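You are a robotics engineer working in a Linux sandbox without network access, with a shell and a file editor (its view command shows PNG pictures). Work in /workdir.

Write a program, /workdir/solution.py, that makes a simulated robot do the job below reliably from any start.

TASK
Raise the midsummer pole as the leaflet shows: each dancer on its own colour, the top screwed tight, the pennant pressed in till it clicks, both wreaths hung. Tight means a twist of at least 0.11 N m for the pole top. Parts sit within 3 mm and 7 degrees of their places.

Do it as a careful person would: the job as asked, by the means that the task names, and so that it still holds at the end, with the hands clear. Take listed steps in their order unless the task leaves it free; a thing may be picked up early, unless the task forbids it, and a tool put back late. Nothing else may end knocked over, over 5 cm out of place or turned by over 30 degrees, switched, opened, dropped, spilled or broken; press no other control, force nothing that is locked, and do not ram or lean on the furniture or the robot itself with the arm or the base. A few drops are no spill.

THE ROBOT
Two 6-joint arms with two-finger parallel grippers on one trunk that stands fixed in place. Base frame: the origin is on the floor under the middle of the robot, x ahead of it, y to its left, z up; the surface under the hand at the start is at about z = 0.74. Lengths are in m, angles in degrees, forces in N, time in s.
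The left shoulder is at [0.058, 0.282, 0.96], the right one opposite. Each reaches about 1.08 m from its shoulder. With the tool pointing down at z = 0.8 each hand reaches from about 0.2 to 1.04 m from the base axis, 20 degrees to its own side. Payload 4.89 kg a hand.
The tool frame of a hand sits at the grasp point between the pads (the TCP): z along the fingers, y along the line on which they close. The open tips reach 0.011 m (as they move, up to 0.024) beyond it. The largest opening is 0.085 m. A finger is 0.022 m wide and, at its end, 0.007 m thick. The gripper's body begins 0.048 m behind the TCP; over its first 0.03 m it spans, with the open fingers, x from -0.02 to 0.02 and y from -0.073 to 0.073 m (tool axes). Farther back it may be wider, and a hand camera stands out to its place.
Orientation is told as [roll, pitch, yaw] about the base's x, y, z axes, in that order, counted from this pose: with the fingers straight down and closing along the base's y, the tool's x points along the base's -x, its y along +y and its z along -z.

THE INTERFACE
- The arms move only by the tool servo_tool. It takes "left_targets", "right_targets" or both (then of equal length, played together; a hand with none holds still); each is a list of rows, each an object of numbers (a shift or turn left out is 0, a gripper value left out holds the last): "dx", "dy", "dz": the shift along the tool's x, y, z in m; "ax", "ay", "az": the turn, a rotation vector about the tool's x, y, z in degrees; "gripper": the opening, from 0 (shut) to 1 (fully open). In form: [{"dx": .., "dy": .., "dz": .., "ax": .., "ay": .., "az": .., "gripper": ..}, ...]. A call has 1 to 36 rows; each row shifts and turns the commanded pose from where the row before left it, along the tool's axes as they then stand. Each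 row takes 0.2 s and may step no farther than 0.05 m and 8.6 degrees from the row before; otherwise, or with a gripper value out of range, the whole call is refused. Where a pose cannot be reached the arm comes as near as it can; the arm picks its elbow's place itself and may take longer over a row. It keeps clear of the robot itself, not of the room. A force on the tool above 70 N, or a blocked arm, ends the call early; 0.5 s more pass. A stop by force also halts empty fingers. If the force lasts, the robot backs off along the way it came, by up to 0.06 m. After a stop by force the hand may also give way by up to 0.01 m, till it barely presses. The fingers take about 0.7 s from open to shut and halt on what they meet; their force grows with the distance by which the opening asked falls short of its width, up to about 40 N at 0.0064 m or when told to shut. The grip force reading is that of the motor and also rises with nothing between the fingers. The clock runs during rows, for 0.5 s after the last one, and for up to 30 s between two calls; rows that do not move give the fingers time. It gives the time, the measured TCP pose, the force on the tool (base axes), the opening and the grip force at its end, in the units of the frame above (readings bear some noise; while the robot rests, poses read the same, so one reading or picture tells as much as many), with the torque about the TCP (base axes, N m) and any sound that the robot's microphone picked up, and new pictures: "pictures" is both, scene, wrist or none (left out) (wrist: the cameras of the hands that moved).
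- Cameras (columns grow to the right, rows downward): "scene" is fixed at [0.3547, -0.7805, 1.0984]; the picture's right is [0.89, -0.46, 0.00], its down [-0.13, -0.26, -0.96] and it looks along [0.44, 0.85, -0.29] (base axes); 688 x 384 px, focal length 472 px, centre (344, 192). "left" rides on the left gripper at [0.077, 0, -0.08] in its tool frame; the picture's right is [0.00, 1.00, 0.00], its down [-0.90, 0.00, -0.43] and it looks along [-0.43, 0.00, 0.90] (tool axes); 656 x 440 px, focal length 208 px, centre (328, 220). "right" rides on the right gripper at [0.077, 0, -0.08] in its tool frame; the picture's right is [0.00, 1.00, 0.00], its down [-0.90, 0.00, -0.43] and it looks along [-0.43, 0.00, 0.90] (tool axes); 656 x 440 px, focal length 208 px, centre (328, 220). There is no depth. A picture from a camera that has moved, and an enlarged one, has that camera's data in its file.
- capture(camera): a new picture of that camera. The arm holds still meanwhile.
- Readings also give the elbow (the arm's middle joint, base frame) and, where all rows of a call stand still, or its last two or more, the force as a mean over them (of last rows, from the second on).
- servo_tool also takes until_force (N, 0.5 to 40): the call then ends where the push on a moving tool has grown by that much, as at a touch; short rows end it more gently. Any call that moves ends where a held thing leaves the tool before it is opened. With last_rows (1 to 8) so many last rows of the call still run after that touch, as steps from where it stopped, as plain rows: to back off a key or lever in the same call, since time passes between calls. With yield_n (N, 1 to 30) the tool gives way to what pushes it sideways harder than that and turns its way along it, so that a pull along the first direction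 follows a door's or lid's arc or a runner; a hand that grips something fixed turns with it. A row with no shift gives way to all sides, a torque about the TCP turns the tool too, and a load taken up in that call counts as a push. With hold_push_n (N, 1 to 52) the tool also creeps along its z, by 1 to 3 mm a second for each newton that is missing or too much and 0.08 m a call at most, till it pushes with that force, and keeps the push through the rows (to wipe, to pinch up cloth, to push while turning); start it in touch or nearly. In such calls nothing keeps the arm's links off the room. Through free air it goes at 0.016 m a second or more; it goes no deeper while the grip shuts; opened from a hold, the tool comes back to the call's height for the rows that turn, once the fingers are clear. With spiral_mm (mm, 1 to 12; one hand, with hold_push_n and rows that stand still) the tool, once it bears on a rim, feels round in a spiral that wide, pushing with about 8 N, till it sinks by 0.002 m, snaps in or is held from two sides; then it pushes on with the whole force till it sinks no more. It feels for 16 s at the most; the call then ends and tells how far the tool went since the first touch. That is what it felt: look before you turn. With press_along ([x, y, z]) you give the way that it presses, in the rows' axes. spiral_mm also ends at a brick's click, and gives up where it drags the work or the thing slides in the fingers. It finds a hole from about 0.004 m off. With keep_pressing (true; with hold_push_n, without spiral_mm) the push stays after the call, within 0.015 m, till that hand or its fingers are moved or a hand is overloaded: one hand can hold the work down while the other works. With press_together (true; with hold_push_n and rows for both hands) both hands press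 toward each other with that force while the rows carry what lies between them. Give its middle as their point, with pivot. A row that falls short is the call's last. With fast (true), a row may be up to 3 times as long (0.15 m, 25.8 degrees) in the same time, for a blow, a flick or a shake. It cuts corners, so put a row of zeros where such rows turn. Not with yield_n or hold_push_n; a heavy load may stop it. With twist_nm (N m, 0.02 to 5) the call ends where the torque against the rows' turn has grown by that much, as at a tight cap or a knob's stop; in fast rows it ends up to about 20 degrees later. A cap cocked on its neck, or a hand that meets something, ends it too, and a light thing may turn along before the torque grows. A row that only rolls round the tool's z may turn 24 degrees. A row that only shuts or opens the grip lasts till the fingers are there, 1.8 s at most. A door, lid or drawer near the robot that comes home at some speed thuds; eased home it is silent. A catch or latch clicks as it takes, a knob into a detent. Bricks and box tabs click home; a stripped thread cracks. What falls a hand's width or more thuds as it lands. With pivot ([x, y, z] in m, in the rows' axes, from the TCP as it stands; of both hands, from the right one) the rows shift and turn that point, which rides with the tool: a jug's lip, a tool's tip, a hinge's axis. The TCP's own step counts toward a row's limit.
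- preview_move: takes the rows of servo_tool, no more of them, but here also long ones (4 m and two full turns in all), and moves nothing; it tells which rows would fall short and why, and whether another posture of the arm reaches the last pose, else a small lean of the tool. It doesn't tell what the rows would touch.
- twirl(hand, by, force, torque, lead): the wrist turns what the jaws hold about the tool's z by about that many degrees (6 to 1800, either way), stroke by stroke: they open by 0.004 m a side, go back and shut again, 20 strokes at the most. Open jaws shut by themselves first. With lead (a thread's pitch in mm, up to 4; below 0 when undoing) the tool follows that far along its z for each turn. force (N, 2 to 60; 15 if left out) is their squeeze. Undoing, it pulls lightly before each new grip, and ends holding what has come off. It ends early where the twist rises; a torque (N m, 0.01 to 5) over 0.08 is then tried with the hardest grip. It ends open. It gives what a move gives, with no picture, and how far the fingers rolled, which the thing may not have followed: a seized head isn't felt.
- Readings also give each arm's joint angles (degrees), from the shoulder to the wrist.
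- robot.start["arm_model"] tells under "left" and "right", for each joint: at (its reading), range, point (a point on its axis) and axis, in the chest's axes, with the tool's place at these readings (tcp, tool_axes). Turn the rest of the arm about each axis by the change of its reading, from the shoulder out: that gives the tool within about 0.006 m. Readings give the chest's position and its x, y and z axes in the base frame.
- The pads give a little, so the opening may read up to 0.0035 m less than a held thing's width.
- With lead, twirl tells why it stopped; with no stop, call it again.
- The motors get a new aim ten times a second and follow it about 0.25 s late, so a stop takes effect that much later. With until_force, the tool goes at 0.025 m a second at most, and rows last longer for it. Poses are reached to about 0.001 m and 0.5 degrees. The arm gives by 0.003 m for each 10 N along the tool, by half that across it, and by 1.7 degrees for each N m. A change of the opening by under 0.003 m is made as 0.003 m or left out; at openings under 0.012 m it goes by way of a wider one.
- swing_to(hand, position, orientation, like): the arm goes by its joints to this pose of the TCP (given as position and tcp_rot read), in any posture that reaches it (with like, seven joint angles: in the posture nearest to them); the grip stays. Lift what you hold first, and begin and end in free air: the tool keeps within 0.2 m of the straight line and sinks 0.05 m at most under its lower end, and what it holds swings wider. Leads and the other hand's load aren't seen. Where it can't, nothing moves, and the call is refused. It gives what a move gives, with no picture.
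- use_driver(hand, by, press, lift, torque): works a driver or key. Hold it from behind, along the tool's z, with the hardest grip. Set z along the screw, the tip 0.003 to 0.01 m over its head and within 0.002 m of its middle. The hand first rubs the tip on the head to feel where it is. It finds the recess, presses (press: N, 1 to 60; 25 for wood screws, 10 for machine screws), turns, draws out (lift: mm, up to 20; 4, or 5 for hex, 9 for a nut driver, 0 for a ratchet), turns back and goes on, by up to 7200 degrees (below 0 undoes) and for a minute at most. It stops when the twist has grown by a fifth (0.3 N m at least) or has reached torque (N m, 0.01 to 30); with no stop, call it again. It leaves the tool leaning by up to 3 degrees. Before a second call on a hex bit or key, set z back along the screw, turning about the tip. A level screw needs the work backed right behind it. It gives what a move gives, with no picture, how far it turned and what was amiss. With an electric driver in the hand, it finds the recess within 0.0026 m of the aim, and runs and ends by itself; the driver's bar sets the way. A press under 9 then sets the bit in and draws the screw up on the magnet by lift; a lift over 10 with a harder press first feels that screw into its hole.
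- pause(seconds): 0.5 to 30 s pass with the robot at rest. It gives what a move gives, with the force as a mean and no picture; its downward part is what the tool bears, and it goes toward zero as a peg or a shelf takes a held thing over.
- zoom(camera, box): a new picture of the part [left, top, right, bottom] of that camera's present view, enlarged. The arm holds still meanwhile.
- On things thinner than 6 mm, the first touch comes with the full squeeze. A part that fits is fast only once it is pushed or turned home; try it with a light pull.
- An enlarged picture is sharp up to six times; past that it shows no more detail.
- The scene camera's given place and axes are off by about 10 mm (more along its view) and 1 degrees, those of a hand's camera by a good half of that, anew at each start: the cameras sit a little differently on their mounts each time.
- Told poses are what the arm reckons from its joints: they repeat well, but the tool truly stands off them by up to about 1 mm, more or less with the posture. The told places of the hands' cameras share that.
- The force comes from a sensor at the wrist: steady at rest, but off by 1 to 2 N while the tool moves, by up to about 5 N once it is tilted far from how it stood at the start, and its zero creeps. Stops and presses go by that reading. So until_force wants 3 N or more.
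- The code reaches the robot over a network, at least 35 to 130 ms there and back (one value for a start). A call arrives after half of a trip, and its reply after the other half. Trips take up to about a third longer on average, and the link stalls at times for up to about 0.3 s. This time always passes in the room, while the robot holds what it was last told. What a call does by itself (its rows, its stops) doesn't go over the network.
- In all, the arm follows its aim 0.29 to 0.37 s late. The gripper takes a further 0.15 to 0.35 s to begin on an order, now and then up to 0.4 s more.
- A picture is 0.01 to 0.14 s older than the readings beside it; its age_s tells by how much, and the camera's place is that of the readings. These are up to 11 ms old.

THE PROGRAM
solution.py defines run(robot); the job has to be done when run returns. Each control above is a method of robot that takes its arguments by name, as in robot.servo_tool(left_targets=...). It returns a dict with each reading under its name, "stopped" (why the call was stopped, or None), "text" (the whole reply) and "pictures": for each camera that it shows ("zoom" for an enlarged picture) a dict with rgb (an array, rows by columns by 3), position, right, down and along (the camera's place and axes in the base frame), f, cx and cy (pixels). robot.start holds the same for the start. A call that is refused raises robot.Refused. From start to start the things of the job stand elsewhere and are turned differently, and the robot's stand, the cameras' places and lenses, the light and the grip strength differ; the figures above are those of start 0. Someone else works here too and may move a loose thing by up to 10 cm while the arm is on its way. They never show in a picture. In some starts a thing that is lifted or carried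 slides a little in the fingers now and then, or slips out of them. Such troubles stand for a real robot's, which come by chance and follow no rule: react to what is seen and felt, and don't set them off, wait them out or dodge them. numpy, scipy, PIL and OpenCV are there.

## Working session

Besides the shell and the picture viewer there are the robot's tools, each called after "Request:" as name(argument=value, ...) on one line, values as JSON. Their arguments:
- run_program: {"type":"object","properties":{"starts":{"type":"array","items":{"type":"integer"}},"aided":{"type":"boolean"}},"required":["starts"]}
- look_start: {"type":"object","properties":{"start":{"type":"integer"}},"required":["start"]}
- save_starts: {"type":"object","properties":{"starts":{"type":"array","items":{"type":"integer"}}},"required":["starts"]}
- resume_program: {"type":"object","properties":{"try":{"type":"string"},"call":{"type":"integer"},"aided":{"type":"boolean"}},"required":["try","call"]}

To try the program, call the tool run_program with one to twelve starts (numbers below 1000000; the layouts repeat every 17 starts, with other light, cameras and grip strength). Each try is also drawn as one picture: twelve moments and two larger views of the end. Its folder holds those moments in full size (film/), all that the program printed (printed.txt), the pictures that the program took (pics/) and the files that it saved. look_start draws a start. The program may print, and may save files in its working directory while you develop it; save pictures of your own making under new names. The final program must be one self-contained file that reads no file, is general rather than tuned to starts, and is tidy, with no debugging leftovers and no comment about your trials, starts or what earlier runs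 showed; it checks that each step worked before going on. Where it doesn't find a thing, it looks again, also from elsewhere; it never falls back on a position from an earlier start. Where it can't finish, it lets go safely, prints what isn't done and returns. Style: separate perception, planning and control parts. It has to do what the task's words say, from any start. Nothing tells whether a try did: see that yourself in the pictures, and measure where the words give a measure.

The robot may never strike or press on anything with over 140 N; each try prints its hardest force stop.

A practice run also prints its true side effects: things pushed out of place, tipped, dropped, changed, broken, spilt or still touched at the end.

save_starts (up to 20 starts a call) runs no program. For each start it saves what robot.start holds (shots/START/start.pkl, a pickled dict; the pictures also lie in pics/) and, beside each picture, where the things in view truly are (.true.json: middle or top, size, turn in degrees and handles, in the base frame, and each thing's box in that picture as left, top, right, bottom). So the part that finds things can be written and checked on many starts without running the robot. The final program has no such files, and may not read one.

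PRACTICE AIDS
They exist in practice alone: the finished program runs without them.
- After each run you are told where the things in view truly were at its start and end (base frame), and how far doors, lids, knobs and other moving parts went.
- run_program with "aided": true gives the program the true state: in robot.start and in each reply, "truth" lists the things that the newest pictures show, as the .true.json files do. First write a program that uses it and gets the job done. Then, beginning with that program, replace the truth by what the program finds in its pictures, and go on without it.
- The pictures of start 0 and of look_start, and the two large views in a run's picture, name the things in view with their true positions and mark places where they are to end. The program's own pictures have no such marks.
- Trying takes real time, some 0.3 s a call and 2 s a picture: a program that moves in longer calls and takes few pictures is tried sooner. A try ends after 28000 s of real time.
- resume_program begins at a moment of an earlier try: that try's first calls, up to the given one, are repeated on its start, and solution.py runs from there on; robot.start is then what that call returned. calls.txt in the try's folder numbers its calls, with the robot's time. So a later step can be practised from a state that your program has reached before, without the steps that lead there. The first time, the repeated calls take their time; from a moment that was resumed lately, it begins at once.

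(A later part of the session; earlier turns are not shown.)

```bash
cd /workdir && ls && wc -l src/* && cat tmp/pd1.txt | tail -40
```

```text
build.sh
dev.py
dev_tail.py
ds.py
ed.py
kin.py
lv.py
mock.py
mont.py
pd.py
pics
pl.py
runs
shots
solution.py
src
src_015
src_017
start0
t1.py
t10.py
t11.py
t12.py
t13.py
t14.py
t15.py
t16.py
t17.py
t18.py
t19.py
t2.py
t20.py
t3.py
t4.py
t5.py
t6.py
t7.py
t8.py
t9.py
tmp
tp.py
tq.py
truth.py
vf.py
x1.py
x2.py
xb.sh
xlib.py
xsee.py
   112 src/a_geometry.py
    98 src/b_mesh.py
   182 src/c2_table.py
   111 src/c_parts.py
   179 src/d2_sight.py
   385 src/d_vision.py
   524 src/e_plan.py
   146 src/f_control.py
   583 src/g_job.py
  2320 total
red dancer 10 at847,192 ^red:l5.6w23(2,2) red:l3.9w23(47,45)
top 3 at887,-213
crossbar 16 at764,130 ^crossbar:l3.0w20(0,0)
left wreath 9 at847,205
pole 1 at780,-72 FAIL no hand can bring the pole to its place
pennant 16 at785,-193 FAIL no hand can bring the pennant to its place
red dancer 0 at871,142 ^red:l4.8w23(2,2) red:l3.4w23(47,45)
top 5 at685,-205
crossbar 7 at693,-179
left wreath 9 at903,234
pole 12 at897,-178 FAIL no hand can bring the pole to its place
pennant 1 at800,-75 FAIL no hand can bring the pennant to its place
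red dancer 8 at746,114 blue:l2.1w23(30,30) ^red:l3.8w23(47,45)
top 14 at873,-71 top:r3.4w26(0,0)
crossbar 12 at657,-166
left wreath 16 at695,105
pole 1 at754,-92 ^pole:l8.2w20(20,20) pole:l4.7w20(11,90)
pennant 2 at822,-95 pennant:r3.6w6(1,90)
red dancer 9 at744,107 ^red:l6.2w52(1,1) red:l3.5w23(47,45)
top 9 at764,-111 ^top:r8.3w26(20,20)
crossbar 15 at897,-164 ^crossbar:r1.9w20(0,0)
left wreath 2 at652,367
pole 13 at744,-188 ^pole:l5.8w20(11,11) pole:l4.5w20(11,90)
pennant 10 at796,-126 FAIL no hand can bring the pennant to its place
red dancer 14 at862,36 FAIL no hand can bring the red dancer to its place
top 0 at774,-13
crossbar 15 at918,-245
left wreath 4 at745,108
pole 8 at754,-217 FAIL no hand can bring the pole to its place
pennant 9 at884,-53 FAIL no hand can bring the pennant to its place
red dancer 13 at696,164 ^red:l5.3w23(2,2) ^red:l4.2w23(47,45)
top 5 at692,-78
crossbar 5 at712,-252
left wreath 4 at767,134
pole 0 at766,-157 FAIL no hand can bring the pole to its place
pennant 6 at762,-20 FAIL no hand can bring the pennant to its place
red dancer 2 at957,303 ^red:l5.2w23(2,2) red:l3.4w23(47,45)
top 6 at839,-241
crossbar 14 at677,-203
left wreath 7 at911,380 ^left:l1.7w56(0,0)
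```

```bash
cd /workdir && cat src/g_job.py
```

```text
# =============================================================================
# THE JOB
# =============================================================================
TABLE_BOX = (138, 15, 518, 270)     # the part of a hand's picture that shows the table from an outlook
OUTLOOKS = [("right", 0.70, -0.33, 0), ("right", 0.70, -0.07, 0), ("left", 0.70, 0.19, 0), ("left", 0.70, 0.47, 0)]
FURTHER_OUTLOOKS = [("right", 0.80, -0.45, 50), ("right", 0.78, 0.08, -50), ("left", 0.78, 0.0, 50),
                    ("left", 0.82, 0.30, 0), ("left", 0.80, 0.62, -50)]
SEEN = 0.6                          # the least merit of a fit that is trusted
SAG = 0.013                         # room under a carried part, in case it slides in the fingers
LEAD, TWIST = 0.00125, 0.18         # the thread's lead, and the twist to which the top is tightened (N m)
RETRIES = [(0, 0), (0, 0), (1, 0), (-1, 0), (0, 1), (0, -1)]     # offsets (mm) for a part that will not go in
LAST_TOUCHES = {**{name: f"turning the {name} outward" for name in DANCERS},
                "top": "tightening the top", "pennant": "pressing the pennant home"}
MOST_STEPS, MOST_MISHAPS = 90, 12


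class Job:
    """Sees, plans and acts, step by step, and checks each step."""

    def __init__(self, robot):
        readings = dict(robot.start)
        self.robot = robot
        self.hands = {side: Hand(robot, side, readings) for side in SIDES}
        self.eyes = {side: Eye(robot, self.hands[side]) for side in SIDES}
        self.scene = Scene()
        self.site = None            # where the foot is to stand
        self.attempt = None         # the grip that is being tried
        self.origin = None          # the grip by which the held part was taken, and the pose from which
        self.surveyed = False

    # ----- getting about

    def travel(self, hand, goal, scene=None):
        """Takes a hand to a pose through free air, once the other one is out of the way."""
        scene = scene or self.scene
        other = self.hands[other_side(hand.side)]
        for mover, there in ((other, scene.stays[other.side]), (hand, goal)):
            if gap(mover.aim, there)[0] > 0.01 or mover is hand:
                load = None
                if mover.holds:
                    load = apply(mover.held, PARTS[mover.holds].model.cloud[::3])
                    load = np.vstack([load] + [load[::2] - SAG * tool[2, :3] for tool in (mover.aim, there)])
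                legs = scene.room(mover.side).route(mover.aim, there, mover.opening, load)
                if legs is None:
                    raise Mishap(f"the {mover.side} arm finds no free way")
                mover.follow(legs)

    # ----- looking

    def survey(self, outlooks):
        """Pictures of the table from above: enlarged ones, and whole ones."""
        near, wide = [], []
        for side, x, y, yaw in outlooks:
            tool = outlook(self.scene, side, x, y, yaw)
            if tool is not None:
                self.travel(self.hands[side], tool)
                near.append(self.eyes[side].view(TABLE_BOX))
                wide.append(self.eyes[side].view())
        return near, wide

    def calibrate(self, side):
        """Works out a camera's mount by looking at the foot from all sides, well above all that is not yet known."""
        hand, eye, scene = self.hands[side], self.eyes[side], self.scene
        aloft, sightings = scene.copy(), []
        aloft.table += 0.215
        for tool in calibration_poses(aloft, side):
            self.travel(hand, tool, aloft)
            view = eye.view_of("foot", scene.frames["foot"], 0.03)
            found = find(screened([view], scene, "foot"), scene, "foot", around(scene.frames["foot"][:3, 3], 0.09))
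            found = found and fit_part([view], "foot", found.frame, (0.015, 0.015, 0.015, 2, 2, 2), COARSE)
            if found and found.support > 0.4:
                sightings.append((view.tool, inverse(view.camera) @ found.frame))
        mount, foot, miss = calibrate(sightings, scene.frames["foot"]) if len(sightings) > 3 else (None, None, np.inf)
        if miss > 0.002:
            raise Mishap("the pictures of the foot do not agree")
        eye.mount, eye.calibrated = mount, True
        scene.frames["foot"], scene.table = foot, foot[2, 3]

    def take_stock(self):
        """Looks over the table, and finds each thing that is not where it was believed to be."""
        scene = self.scene
        near, wide = self.survey(OUTLOOKS)
        if not all(eye.calibrated for eye in self.eyes.values()):
            scene.frames.clear()
            if self.seek(["leaflet", "foot"], near, wide).count("foot"):
                self.seek(["foot"], *self.survey(FURTHER_OUTLOOKS))
            for side in SIDES:
                if "foot" in scene.frames and not self.eyes[side].calibrated:
                    self.calibrate(side)
            scene.frames.clear()
            for view in near + wide:
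                view.camera = view.tool @ self.eyes[view.side].mount
        else:
            self.forget_moved(near)
        if set(self.seek(SEARCH_ORDER, near, wide)) - set(FIXTURES):
            self.surveyed = True
            more_near, more_wide = self.survey(FURTHER_OUTLOOKS)
            missing = set(self.seek(SEARCH_ORDER, near + more_near, wide + more_wide)) - set(FIXTURES)
            if missing:
                raise Mishap("not found: " + ", ".join(sorted(missing)))
        self.surveyed = True

    def forget_moved(self, views):
        """Gives up the places of loose parts that are gone from them, and of fitted ones that are seen elsewhere."""
        scene = self.scene
        if "foot" in scene.frames:
            found = find(screened(views, scene, "foot", *scene.fitted), scene, "foot",
                         around(scene.frames["foot"][:3, 3], 0.2))
            if found:
                scene.move_foot(found.frame)
        for name in ORDER:
            if name in scene.frames and looks_gone(views, scene, name):
                if name not in scene.fitted or merit_of(find_anywhere(views, scene, name, True)) > 1.2:
                    scene.forget(name)

    def seek(self, names, near, wide):
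        """Finds those of the things whose places are not known; gives the names of those still missing."""
        scene = self.scene
        for name in names:
            if name not in scene.frames:
                found = find_anywhere(wide if name == "leaflet" else near, scene, name, fallen=self.surveyed)
                if found:
                    scene.frames[name] = found.frame
            if name == "foot" and name in scene.frames:
                self.note_seated([other for other in ORDER if other in names], near)
        left, right = WREATHS
        if left in scene.frames and right in scene.frames and not {left, right} & set(scene.fitted):
            scene.frames[right], scene.frames[left] = sorted((scene.frames[left], scene.frames[right]),
                                                             key=lambda frame: frame[1, 3])
        return [name for name in names if name not in scene.frames]

    def note_seated(self, names, views):
        scene = self.scene
        for name in names:
            found = name not in scene.frames and scene.has_seat(name) and find_seated(views, scene, name)
            if found:
                scene.frames[name] = PARTS[name].squared(found.frame)
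                scene.fitted.append(name)

    def look_at(self, hand, name, spread, frame=None):
        """A close look at a thing that is not in the hand. Gives its Fit, or None if it isn't there."""
        frame = self.scene.frames[name] if frame is None else frame
        view = self.eyes[hand.side].view_of(name, frame)
        spread = KEYED if name == "pole" and frame[2, 2] > 0.9 else spread
        found = fit_part(screened([view], self.scene, name), name, frame, spread, pivot=frame[:3, 3])
        found.facing = facing_of(view, found.frame) if name in DANCERS else None
        return found if merit_of(found) > SEEN else None

    def look_at_foot(self, hand):
        """Notes how the foot has shifted, if it is in sight."""
        frame = self.scene.frames["foot"]
        views = screened([self.eyes[hand.side].view_of("foot", frame)], self.scene, "foot")
        found = fit_part(views, "foot", frame, ON_LEVEL, COARSE)
        if merit_of(found) > 1.2:
            self.scene.move_foot(found.frame)
        elif hand.aim[2, 2] < -0.7 and resemblance(views, PARTS["foot"].model, frame) < 0.75:
            raise Mishap("the foot is not where it was")

    def look_at_parent(self, hand, name):
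        """Notes how the part stands on which this one belongs."""
        parent = PARTS[name].parent
        if parent == "foot":
            return self.look_at_foot(hand)
        found = self.look_at(hand, parent, IN_SEAT)
        if found:
            self.scene.frames[parent] = found.frame
        elif name in WREATHS:
            raise Mishap("the crossbar is not where it was")

    def look_at_face(self, hand, name, rolls):
        """Looks down on a fitted dancer at one roll of the wrist after another; gives its heading, or None."""
        for roll in sorted(set(rolls), key=lambda roll: abs(roll - hand.roll)):
            hand.roll_by(roll - hand.roll, 20)
            found = self.look_at(hand, name, IN_SEAT)
            if found is None:
                raise Mishap(f"the {name} is not in its place")
            self.scene.frames[name] = PARTS[name].squared(pose(found.frame[:3, 3]))
            if found.facing is not None:
                return found.facing
        return None

    def pushed_away(self, hand, name):
        """Whether a fitted part is seen to have left its place."""
        found = self.look_at(hand, name, IN_SEAT)
        return found is None or gap(found.frame, self.scene.frames[name])[0] > 0.003

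    def look_in_hand(self, hand, grip):
        """Notes how the held part sits in the fingers."""
        frame = hand.tool @ hand.held
        view = self.eyes[hand.side].view_of(hand.holds, frame)
        found = pose_in_hand(view, hand.holds, frame, grip.point)
        if found.support > 0.4:
            hand.held = inverse(view.tool) @ found.frame

    # ----- taking and putting

    def grasp(self, hand, name, carry):
        """Shuts the fingers on a thing. Tells False, having touched nothing, if it needs a new plan."""
        scene, grip = self.scene, carry.grip
        planned, back, wide = scene.frames[name], stand_off(name, grip), grip.width + carry.spare
        self.attempt = attempt_of(name, hand.side, grip)
        self.travel(hand, backed(planned @ grip.tool, back))
        hand.open(wide)
        if name == "foot" or name in scene.fitted:
            self.look_at_foot(hand)
        if name != "foot":
            found = self.look_at(hand, name, IN_SEAT if name in scene.fitted else ON_LEVEL)
            if found:
                scene.frames[name] = found.frame
            elif name not in scene.fitted:
                scene.forget(name)
                raise Mishap(f"the {name} is not where it was")
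        if gap(scene.frames[name], planned)[0] > 0.006 or gap(scene.frames[name], planned)[1] > 8:
            return False
        tool = scene.frames[name] @ grip.tool
        hand.move(backed(tool, back))
        self.reach_in(hand, tool, back, wide)
        hand.shut()
        if abs(hand.opening - grip.width) > 0.004:
            raise Mishap(f"the fingers missed the {name}")
        return True

    def reach_in(self, hand, tool, back, wide):
        """Feels the open fingers forward to the pose."""
        hand.way_out = wide, back
        if hand.feel(back * tool[:3, 2], 5):
            short = gap(hand.tool, tool)[0]
            if short > 0.003:
                hand.way_out = wide, back - short
                raise Mishap("the fingers met something on their way")
            hand.move(backed(hand.aim, 0.001), 0.25)

    def lift(self, hand, name, grip):
        frame = self.scene.frames[name]
        hand.holds, hand.held, self.origin = name, inverse(hand.tool) @ frame, (grip, frame)
        hand.way_out = grip.width + 0.008, stand_off(name, grip)
        self.scene.forget(name)
        if hand.feel(lift_for(name) * Z, 12):
            hand.rest()
            raise Mishap(f"the {name} is stuck")

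    def feel_in(self, hand, tool, way, entry):
        """Feels the held part along the way till the tool is at that pose; tells whether it got there."""
        def short():
            return (tool[:3, 3] - hand.tool[:3, 3]) @ way

        name = hand.holds
        hand.trim(shifted(tool, -(entry + 0.003) * way))
        hand.feel((entry + (0.003 if name in WREATHS else 0.007)) * way, 4, 0.002)
        for angle in (4, -8, 12, -16, 8) if name in ("pole", "crossbar") else ():
            if short() > 0.003:
                hand.waggle(way, (hand.tool @ hand.held)[:3, 3], angle)
        if short() > 0.003 and name not in WREATHS:
            hand.spiral(way)
        if short() > 0.003:
            hand.move(shifted(hand.aim, -(entry + 0.014 - short()) * way), 0.25)
        return short() <= 0.003

    def set_down(self, hand, grip, goal):
        """Puts the held part on the table, or into the rack."""
        name, planned = hand.holds, goal @ grip.tool
        part, racked = PARTS[name], name in ("pole", "pennant") and goal[2, 2] > 0.9
        self.travel(hand, shifted(planned, (0.025 + 0.019 * racked) * Z))
        self.look_in_hand(hand, grip)
        goal = part.nearest(planned @ hand.held, goal)
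        if racked:
            if not self.feel_in(hand, goal @ inverse(hand.held), -Z, 0.019):
                raise Mishap(f"the {name} does not go back")
        else:
            hand.move(shifted(goal @ inverse(hand.held), 0.008 * Z))
            hand.feel(-0.014 * Z, 3, 0.002)
        hand.let_go()
        found = self.look_at(hand, name, ON_LEVEL, goal)
        if found is None:
            raise Mishap(f"the {name} did not stay where it was put")
        self.scene.frames[name] = part.squared(found.frame)

    def set_aside(self, name, carry):
        """Moves a part to a handier place on the table."""
        hand = self.hands[carry.side]
        if self.grasp(hand, name, carry):
            self.lift(hand, name, carry.grip)
            self.set_down(hand, carry.grip, carry.goal)

    def slide_foot(self, carry):
        """Drags the foot to its site."""
        hand, scene = self.hands[carry.side], self.scene
        if self.grasp(hand, "pole" if "pole" in scene.fitted else "foot", carry):
            start = scene.frames["foot"]
            tool = inverse(start) @ shifted(hand.aim, 0.0005 * Z)
            hand.follow([[between(start, carry.goal, share) @ tool for share in np.linspace(0, 1, 9)]], 0.3)
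            scene.move_foot(carry.goal)
            hand.let_go()
            self.look_at_foot(hand)

    def seating(self, hand, planned):
        """The tool's pose, near the planned one, at which the held part sits in its place; and the way in."""
        seats, way = self.scene.seats(hand.holds)
        return PARTS[hand.holds].nearest(planned @ hand.held, seats[0]) @ inverse(hand.held), way

    def insert(self, hand, grip, planned):
        """Brings the held part before its place, lines it up by sight, and feels it in."""
        name = hand.holds
        entry, stiff = PARTS[name].entry, PARTS[name].stiff
        tool, way = self.seating(hand, planned)
        self.travel(hand, shifted(tool, -hover_for(name) * way))
        self.look_in_hand(hand, grip)
        self.look_at_foot(hand)
        tool, way = self.seating(hand, planned)
        if gap(tool, planned)[0] > 0.025 or gap(tool, planned)[1] > 15:
            if putting_cost(self.scene.room(hand.side, PARTS[name].parent), name, tool, way,
                            grip._replace(tool=np.eye(4)), hover_for(name)) == np.inf:
                raise Mishap(f"the {name} cannot be put in as it is held")
        if name == "crossbar":
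            aside = -np.sign(tool[0, 1]) * 0.028 * tool[:3, 1]
            hand.move(shifted(tool, aside - (entry + 0.014) * way))
            self.look_at_parent(hand, name)
        for offset in RETRIES:
            hand.move(shifted(self.seating(hand, planned)[0], -(entry + 0.014) * way))
            self.look_in_hand(hand, grip)
            if name != "crossbar":
                self.look_at_parent(hand, name)
            tool, way = self.seating(hand, planned)
            across = axes_from(way, tool[:3, 1] if abs(tool[:3, 1] @ way) < 0.7 else tool[:3, 0])
            there = self.feel_in(hand, shifted(tool, across[:, :2] @ offset * MM - stiff * way), way, entry - stiff)
            if there and not (name in WREATHS and self.pushed_away(hand, "crossbar")):
                return
        hand.move(shifted(tool, -hover_for(name) * way), 0.25)
        raise Mishap(f"the {name} does not go in")

    def fit_in(self, name, carry):
        """Takes a part to its place, and checks that it sits there."""
        hand, part, grip, scene = self.hands[carry.side], PARTS[name], carry.grip, self.scene
        if not self.grasp(hand, name, carry):
            return
        self.lift(hand, name, grip)
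        self.insert(hand, grip, carry.goal @ grip.tool)
        if name in WREATHS:
            hand.move(shifted(hand.aim, -0.0025 * Z), 0.25)
        frame = hand.tool @ hand.held
        hand.let_go()
        if part.parent == "foot":
            self.look_at_foot(hand)
        seat = part.nearest(frame, scene.seats(name)[0][0])
        seat = shifted(seat, (part.stiff - 0.003 * (name in WREATHS)) * Z)
        found = self.look_at(hand, name, ANYHOW if name in WREATHS else IN_SEAT, seat)
        if found is None:
            raise Mishap(f"the {name} is not in its place")
        scene.frames[name] = part.squared(found.frame)
        if gap(found.frame, seat)[0] < 0.006:
            scene.fitted.append(name)

    # ----- the last touches

    def turn_dancer(self, name):
        """Turns a fitted dancer on its peg till it looks outward."""
        scene = self.scene
        handy = min(SIDES, key=lambda side: gap(self.hands[side].aim, scene.frames[name])[0])
        turning = best_turning(scene, name, handy)
        if not (turning and self.face_outward(name, *turning)):
            print(f"The {name} may not look outward.")
        scene.finished.add(name)

    def face_outward(self, name, side, low, high):
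        """Looks and turns by turns, with the wrist's roll between low and high; tells whether it succeeded."""
        scene, hand, grip = self.scene, self.hands[side], TURN_GRIP
        back, wide = stand_off(name, grip), grip.width + 0.008
        over = backed(scene.frames[name] @ grip.tool, back)
        outward = heading(scene.frames[name][:3, 3] - scene.frames["foot"][:3, 3])
        front = heading(rolled(side, over, 0)[:3, 0]) - outward
        rolls = [np.clip(wrap(front + aside), low, high) for aside in (0, 120, -120)]
        self.travel(hand, rolled(side, over, min(rolls, key=lambda roll: abs(roll - hand.roll))))
        for _ in range(4):
            facing = self.look_at_face(hand, name, rolls)
            if facing is None or abs(wrap(facing - outward)) < 3.5:
                return facing is not None
            angle = np.clip(wrap(facing - outward), low - high, high - low)
            first = np.clip(rolls[0] - angle, max(low, low - angle), min(high, high - angle))
            hand.open(wide)
            hand.roll_by(first - hand.roll, 20)
            tool = rolled(side, scene.frames[name] @ grip.tool, first)
            hand.move(backed(tool, back))
            self.reach_in(hand, tool, back, wide)
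            hand.shut()
            hand.roll_by(angle, 12)
            hand.let_go()
        return False

    def press_home(self, hand):
        """Pushes down, harder step by step, till there is a click or the push is firm; tells whether it clicked."""
        start, unloaded = hand.aim, hand.read("wrist_force")[2]
        for depth in np.arange(0.002, 0.021, 0.002):
            hand.play([shifted(start, -depth * Z)] * 2)
            if hand.heard("snap", "click"):
                return True
            if hand.read("wrist_force")[2] - unloaded > 34:
                break
        return False

    def press_pennant(self):
        """Presses the pennant home with the shut fingers."""
        scene = self.scene
        knob = apply(scene.frames["pennant"], (0, 0, PENNANT_HEIGHT))
        side, tool = best_press(scene, knob + (tip_reach(0) + 0.02) * Z)
        hand = self.hands[side]
        self.travel(hand, shifted(tool, 0.03 * Z))
        found = self.look_at(hand, "top", IN_SEAT)
        if found is None:
            raise Mishap("the top is not on the pole")
        hand.shut()
        seat = pose(apply(found.frame, (0, 0, TOP_HEIGHT - SOCKET)), scene.frames["pennant"][:3, :3])
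        home = pose(seat[:3, 3] + (PENNANT_HEIGHT + tip_reach(0)) * Z, tool[:3, :3])
        hand.trim(shifted(home, 0.012 * Z))
        hand.way_out = 0.0, 0.045
        if not hand.feel(-0.016 * Z, 4, 0.002):
            scene.forget("pennant")
            raise Mishap("the pennant is not in the top")
        pressed = self.press_home(hand) or hand.tool[2, 3] - home[2, 3] < 0.002
        hand.let_go()
        if not pressed or self.look_at(hand, "pennant", IN_SEAT, seat) is None:
            raise Mishap("the pennant does not go home")
        scene.frames["pennant"] = seat
        scene.finished.add("pennant")

    def nip_up(self, hand, axis, idle):
        """Turns the top on in small steps; tells whether it has then been twisted tight."""
        twists = []
        while len(twists) < 8 and hand.roll < 165:
            hand.roll_by(5, 2.5)
            twists.append(hand.read("moment") @ axis - idle)
            if len(twists) > 1 and min(twists[-2:]) > TWIST:
                return True
        return len(twists) > 5 and np.mean(twists[-4:]) > 0.75 * TWIST

    def screw_down(self, hand, place, axis, wide):
        """Turns the top, stroke by stroke, till it is tight. If that comes too soon, it is eased back once."""
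        angle, eased_back = 0.0, False
        for _ in range(9):
            idle, first = hand.read("moment") @ axis, hand.roll
            hand.shut()
            if abs(hand.opening - SCREW_GRIP.width) > 0.004:
                raise Mishap("the fingers missed the top")
            seated = hand.roll_by(150 - hand.roll, 10, hold_push_n=3, twist_nm=0.06)
            tight = seated and self.nip_up(hand, axis, idle)
            if tight and angle < 300 and not eased_back:
                hand.roll_by(-160 - hand.roll, 10)
                tight, eased_back = False, True
            angle += hand.roll - first
            hand.open(wide)
            if tight:
                return
            hand.roll_by(-160 - hand.roll, 22)
            hand.trim(pose(place - min(THREAD_START, LEAD * angle / 360) * axis, axes_from(-axis, hand.aim[:3, 1])))
        raise Mishap("the top does not get tight")

    def tighten(self):
        """Screws the top down with one hand while the other holds the pole."""
        scene = self.scene
        hold = best_screwing(scene)
        if hold is None:
            raise Mishap("the hands cannot reach the pole and its top")
        holder, hand = self.hands[hold.side], self.hands[other_side(hold.side)]
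        if not self.grasp(holder, "pole", hold):
            return
        scene.stays[holder.side] = holder.aim
        back, wide = stand_off("top", SCREW_GRIP), SCREW_GRIP.width + 0.008
        self.travel(hand, rolled(hand.side, backed(scene.frames["top"] @ SCREW_GRIP.tool, back), -160))
        hand.open(wide)
        found = self.look_at(hand, "top", IN_SEAT)
        if found is None:
            raise Mishap("the top is not on the pole")
        place, axis = apply(found.frame, SCREW_GRIP.tool[:3, 3]), scene.frames["pole"][:3, 2]
        tool = pose(place, axes_from(-axis, hand.aim[:3, 1]))
        hand.trim(backed(tool, back))
        self.reach_in(hand, tool, back, wide)
        self.screw_down(hand, place, axis, wide)
        hand.let_go()
        holder.let_go()
        scene.stays[hand.side] = hand.aim
        self.travel(holder, parked(holder.side))
        scene.stays = {side: parked(side) for side in SIDES}
        self.look_at_foot(hand)
        self.look_at_parent(hand, "left wreath")
        found = self.look_at(hand, "top", IN_SEAT, shifted(scene.frames["top"], -THREAD_START * axis))
        if found is None:
            raise Mishap("the top is not on the pole")
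        scene.frames["top"] = PARTS["top"].squared(found.frame)
        scene.finished.add("top")

    # ----- the order of things

    def bring_foot(self):
        """Does one thing toward having the foot where both hands reach it; tells False if nothing is left to do."""
        scene = self.scene
        if self.site is not None:
            distance, angle = gap(scene.frames["foot"], self.site)
            if distance < 0.015 and angle < 10:
                return False
        site, blockers = plan_site(scene)
        carry = site is not None and (carry_aside(scene, blockers[0], site[:3, 3]) if blockers
                                      else best_slide(scene, site))
        self.site = site if carry else scene.frames["foot"]
        if carry and blockers:
            self.set_aside(blockers[0], carry)
        elif carry:
            self.slide_foot(carry)
        return True

    def advance(self):
        """Does the next step of the leaflet, or what must be done to make it possible."""
        scene = self.scene
        if self.bring_foot():
            return
        for name in LAST_TOUCHES:
            if name in scene.fitted and name not in scene.finished:
                return (self.turn_dancer(name) if name in DANCERS
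                        else self.tighten() if name == "top" else self.press_pennant())
        waiting = [name for name in ORDER if name not in scene.fitted]
        dancers = [name for name in waiting if name in DANCERS]
        early = dancers or ([name for name in waiting if name != "pennant"] if waiting[0] == "pole" else waiting[:1])
        carries = {name: carry_home(scene, name, limit=7) for name in early}
        for name in early:
            aside = not carries[name] and carry_aside(scene, name)
            if aside:
                return self.set_aside(name, aside)
        options = [(carries.get(name) or carry_home(scene, name, limit=16), name) for name in dancers or waiting[:1]]
        carry, name = min(options, key=lambda option: option[0].cost if option[0] else np.inf)
        if carry is None:
            raise Mishap(f"no hand can bring the {name} to its place")
        self.fit_in(name, carry)

    def left_to_do(self):
        return (["fitting the " + name for name in ORDER if name not in self.scene.fitted]
                + [work for name, work in LAST_TOUCHES.items() if name not in self.scene.finished])

    def empty_hands(self):
        """Puts back what is held, and takes the fingers off everything."""
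        scene = self.scene
        for hand in sorted(self.hands.values(), key=lambda hand: hand.aim[2, 2]):
            if hand.holds and self.origin:
                (grip, frame), self.origin = self.origin, None
                self.set_down(hand, grip, frame)
            if hand.holds:
                self.travel(hand, free_release(scene, hand.side, hand.holds, hand.aim, hand.held))
                hand.feel(-0.04 * Z, 3)
            if hand.way_out:
                hand.let_go()
        for side, hand in self.hands.items():
            if gap(scene.stays[side], parked(side))[0] > 0.01:
                scene.stays[other_side(side)] = self.hands[other_side(side)].aim
                self.travel(hand, parked(side))
                break
        scene.stays = {side: parked(side) for side in SIDES}

    def carry_out(self):
        """Works through the leaflet. After a mishap, and at the end, it looks everything over anew."""
        mishaps, in_doubt, just_looked = 0, True, False
        for _ in range(MOST_STEPS):
            try:
                if mishaps >= MOST_MISHAPS or just_looked and not self.left_to_do():
                    self.empty_hands()
                    self.travel(self.hands["left"], parked("left"))
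                    break
                just_looked = in_doubt or not self.left_to_do()
                if just_looked:
                    self.empty_hands()
                    self.take_stock()
                    in_doubt = False
                else:
                    self.advance()
            except (Mishap, self.robot.Refused) as mishap:
                print("Mishap:", mishap)
                self.scene.failures.append(self.attempt)
                mishaps, in_doubt, just_looked, self.attempt = mishaps + 1, True, False, None
                if mishaps > MOST_MISHAPS + 3:
                    break
        print("Not done: " + ", ".join(self.left_to_do()) if self.left_to_do() else "The pole stands.")


def run(robot):
    Job(robot).carry_out()
```

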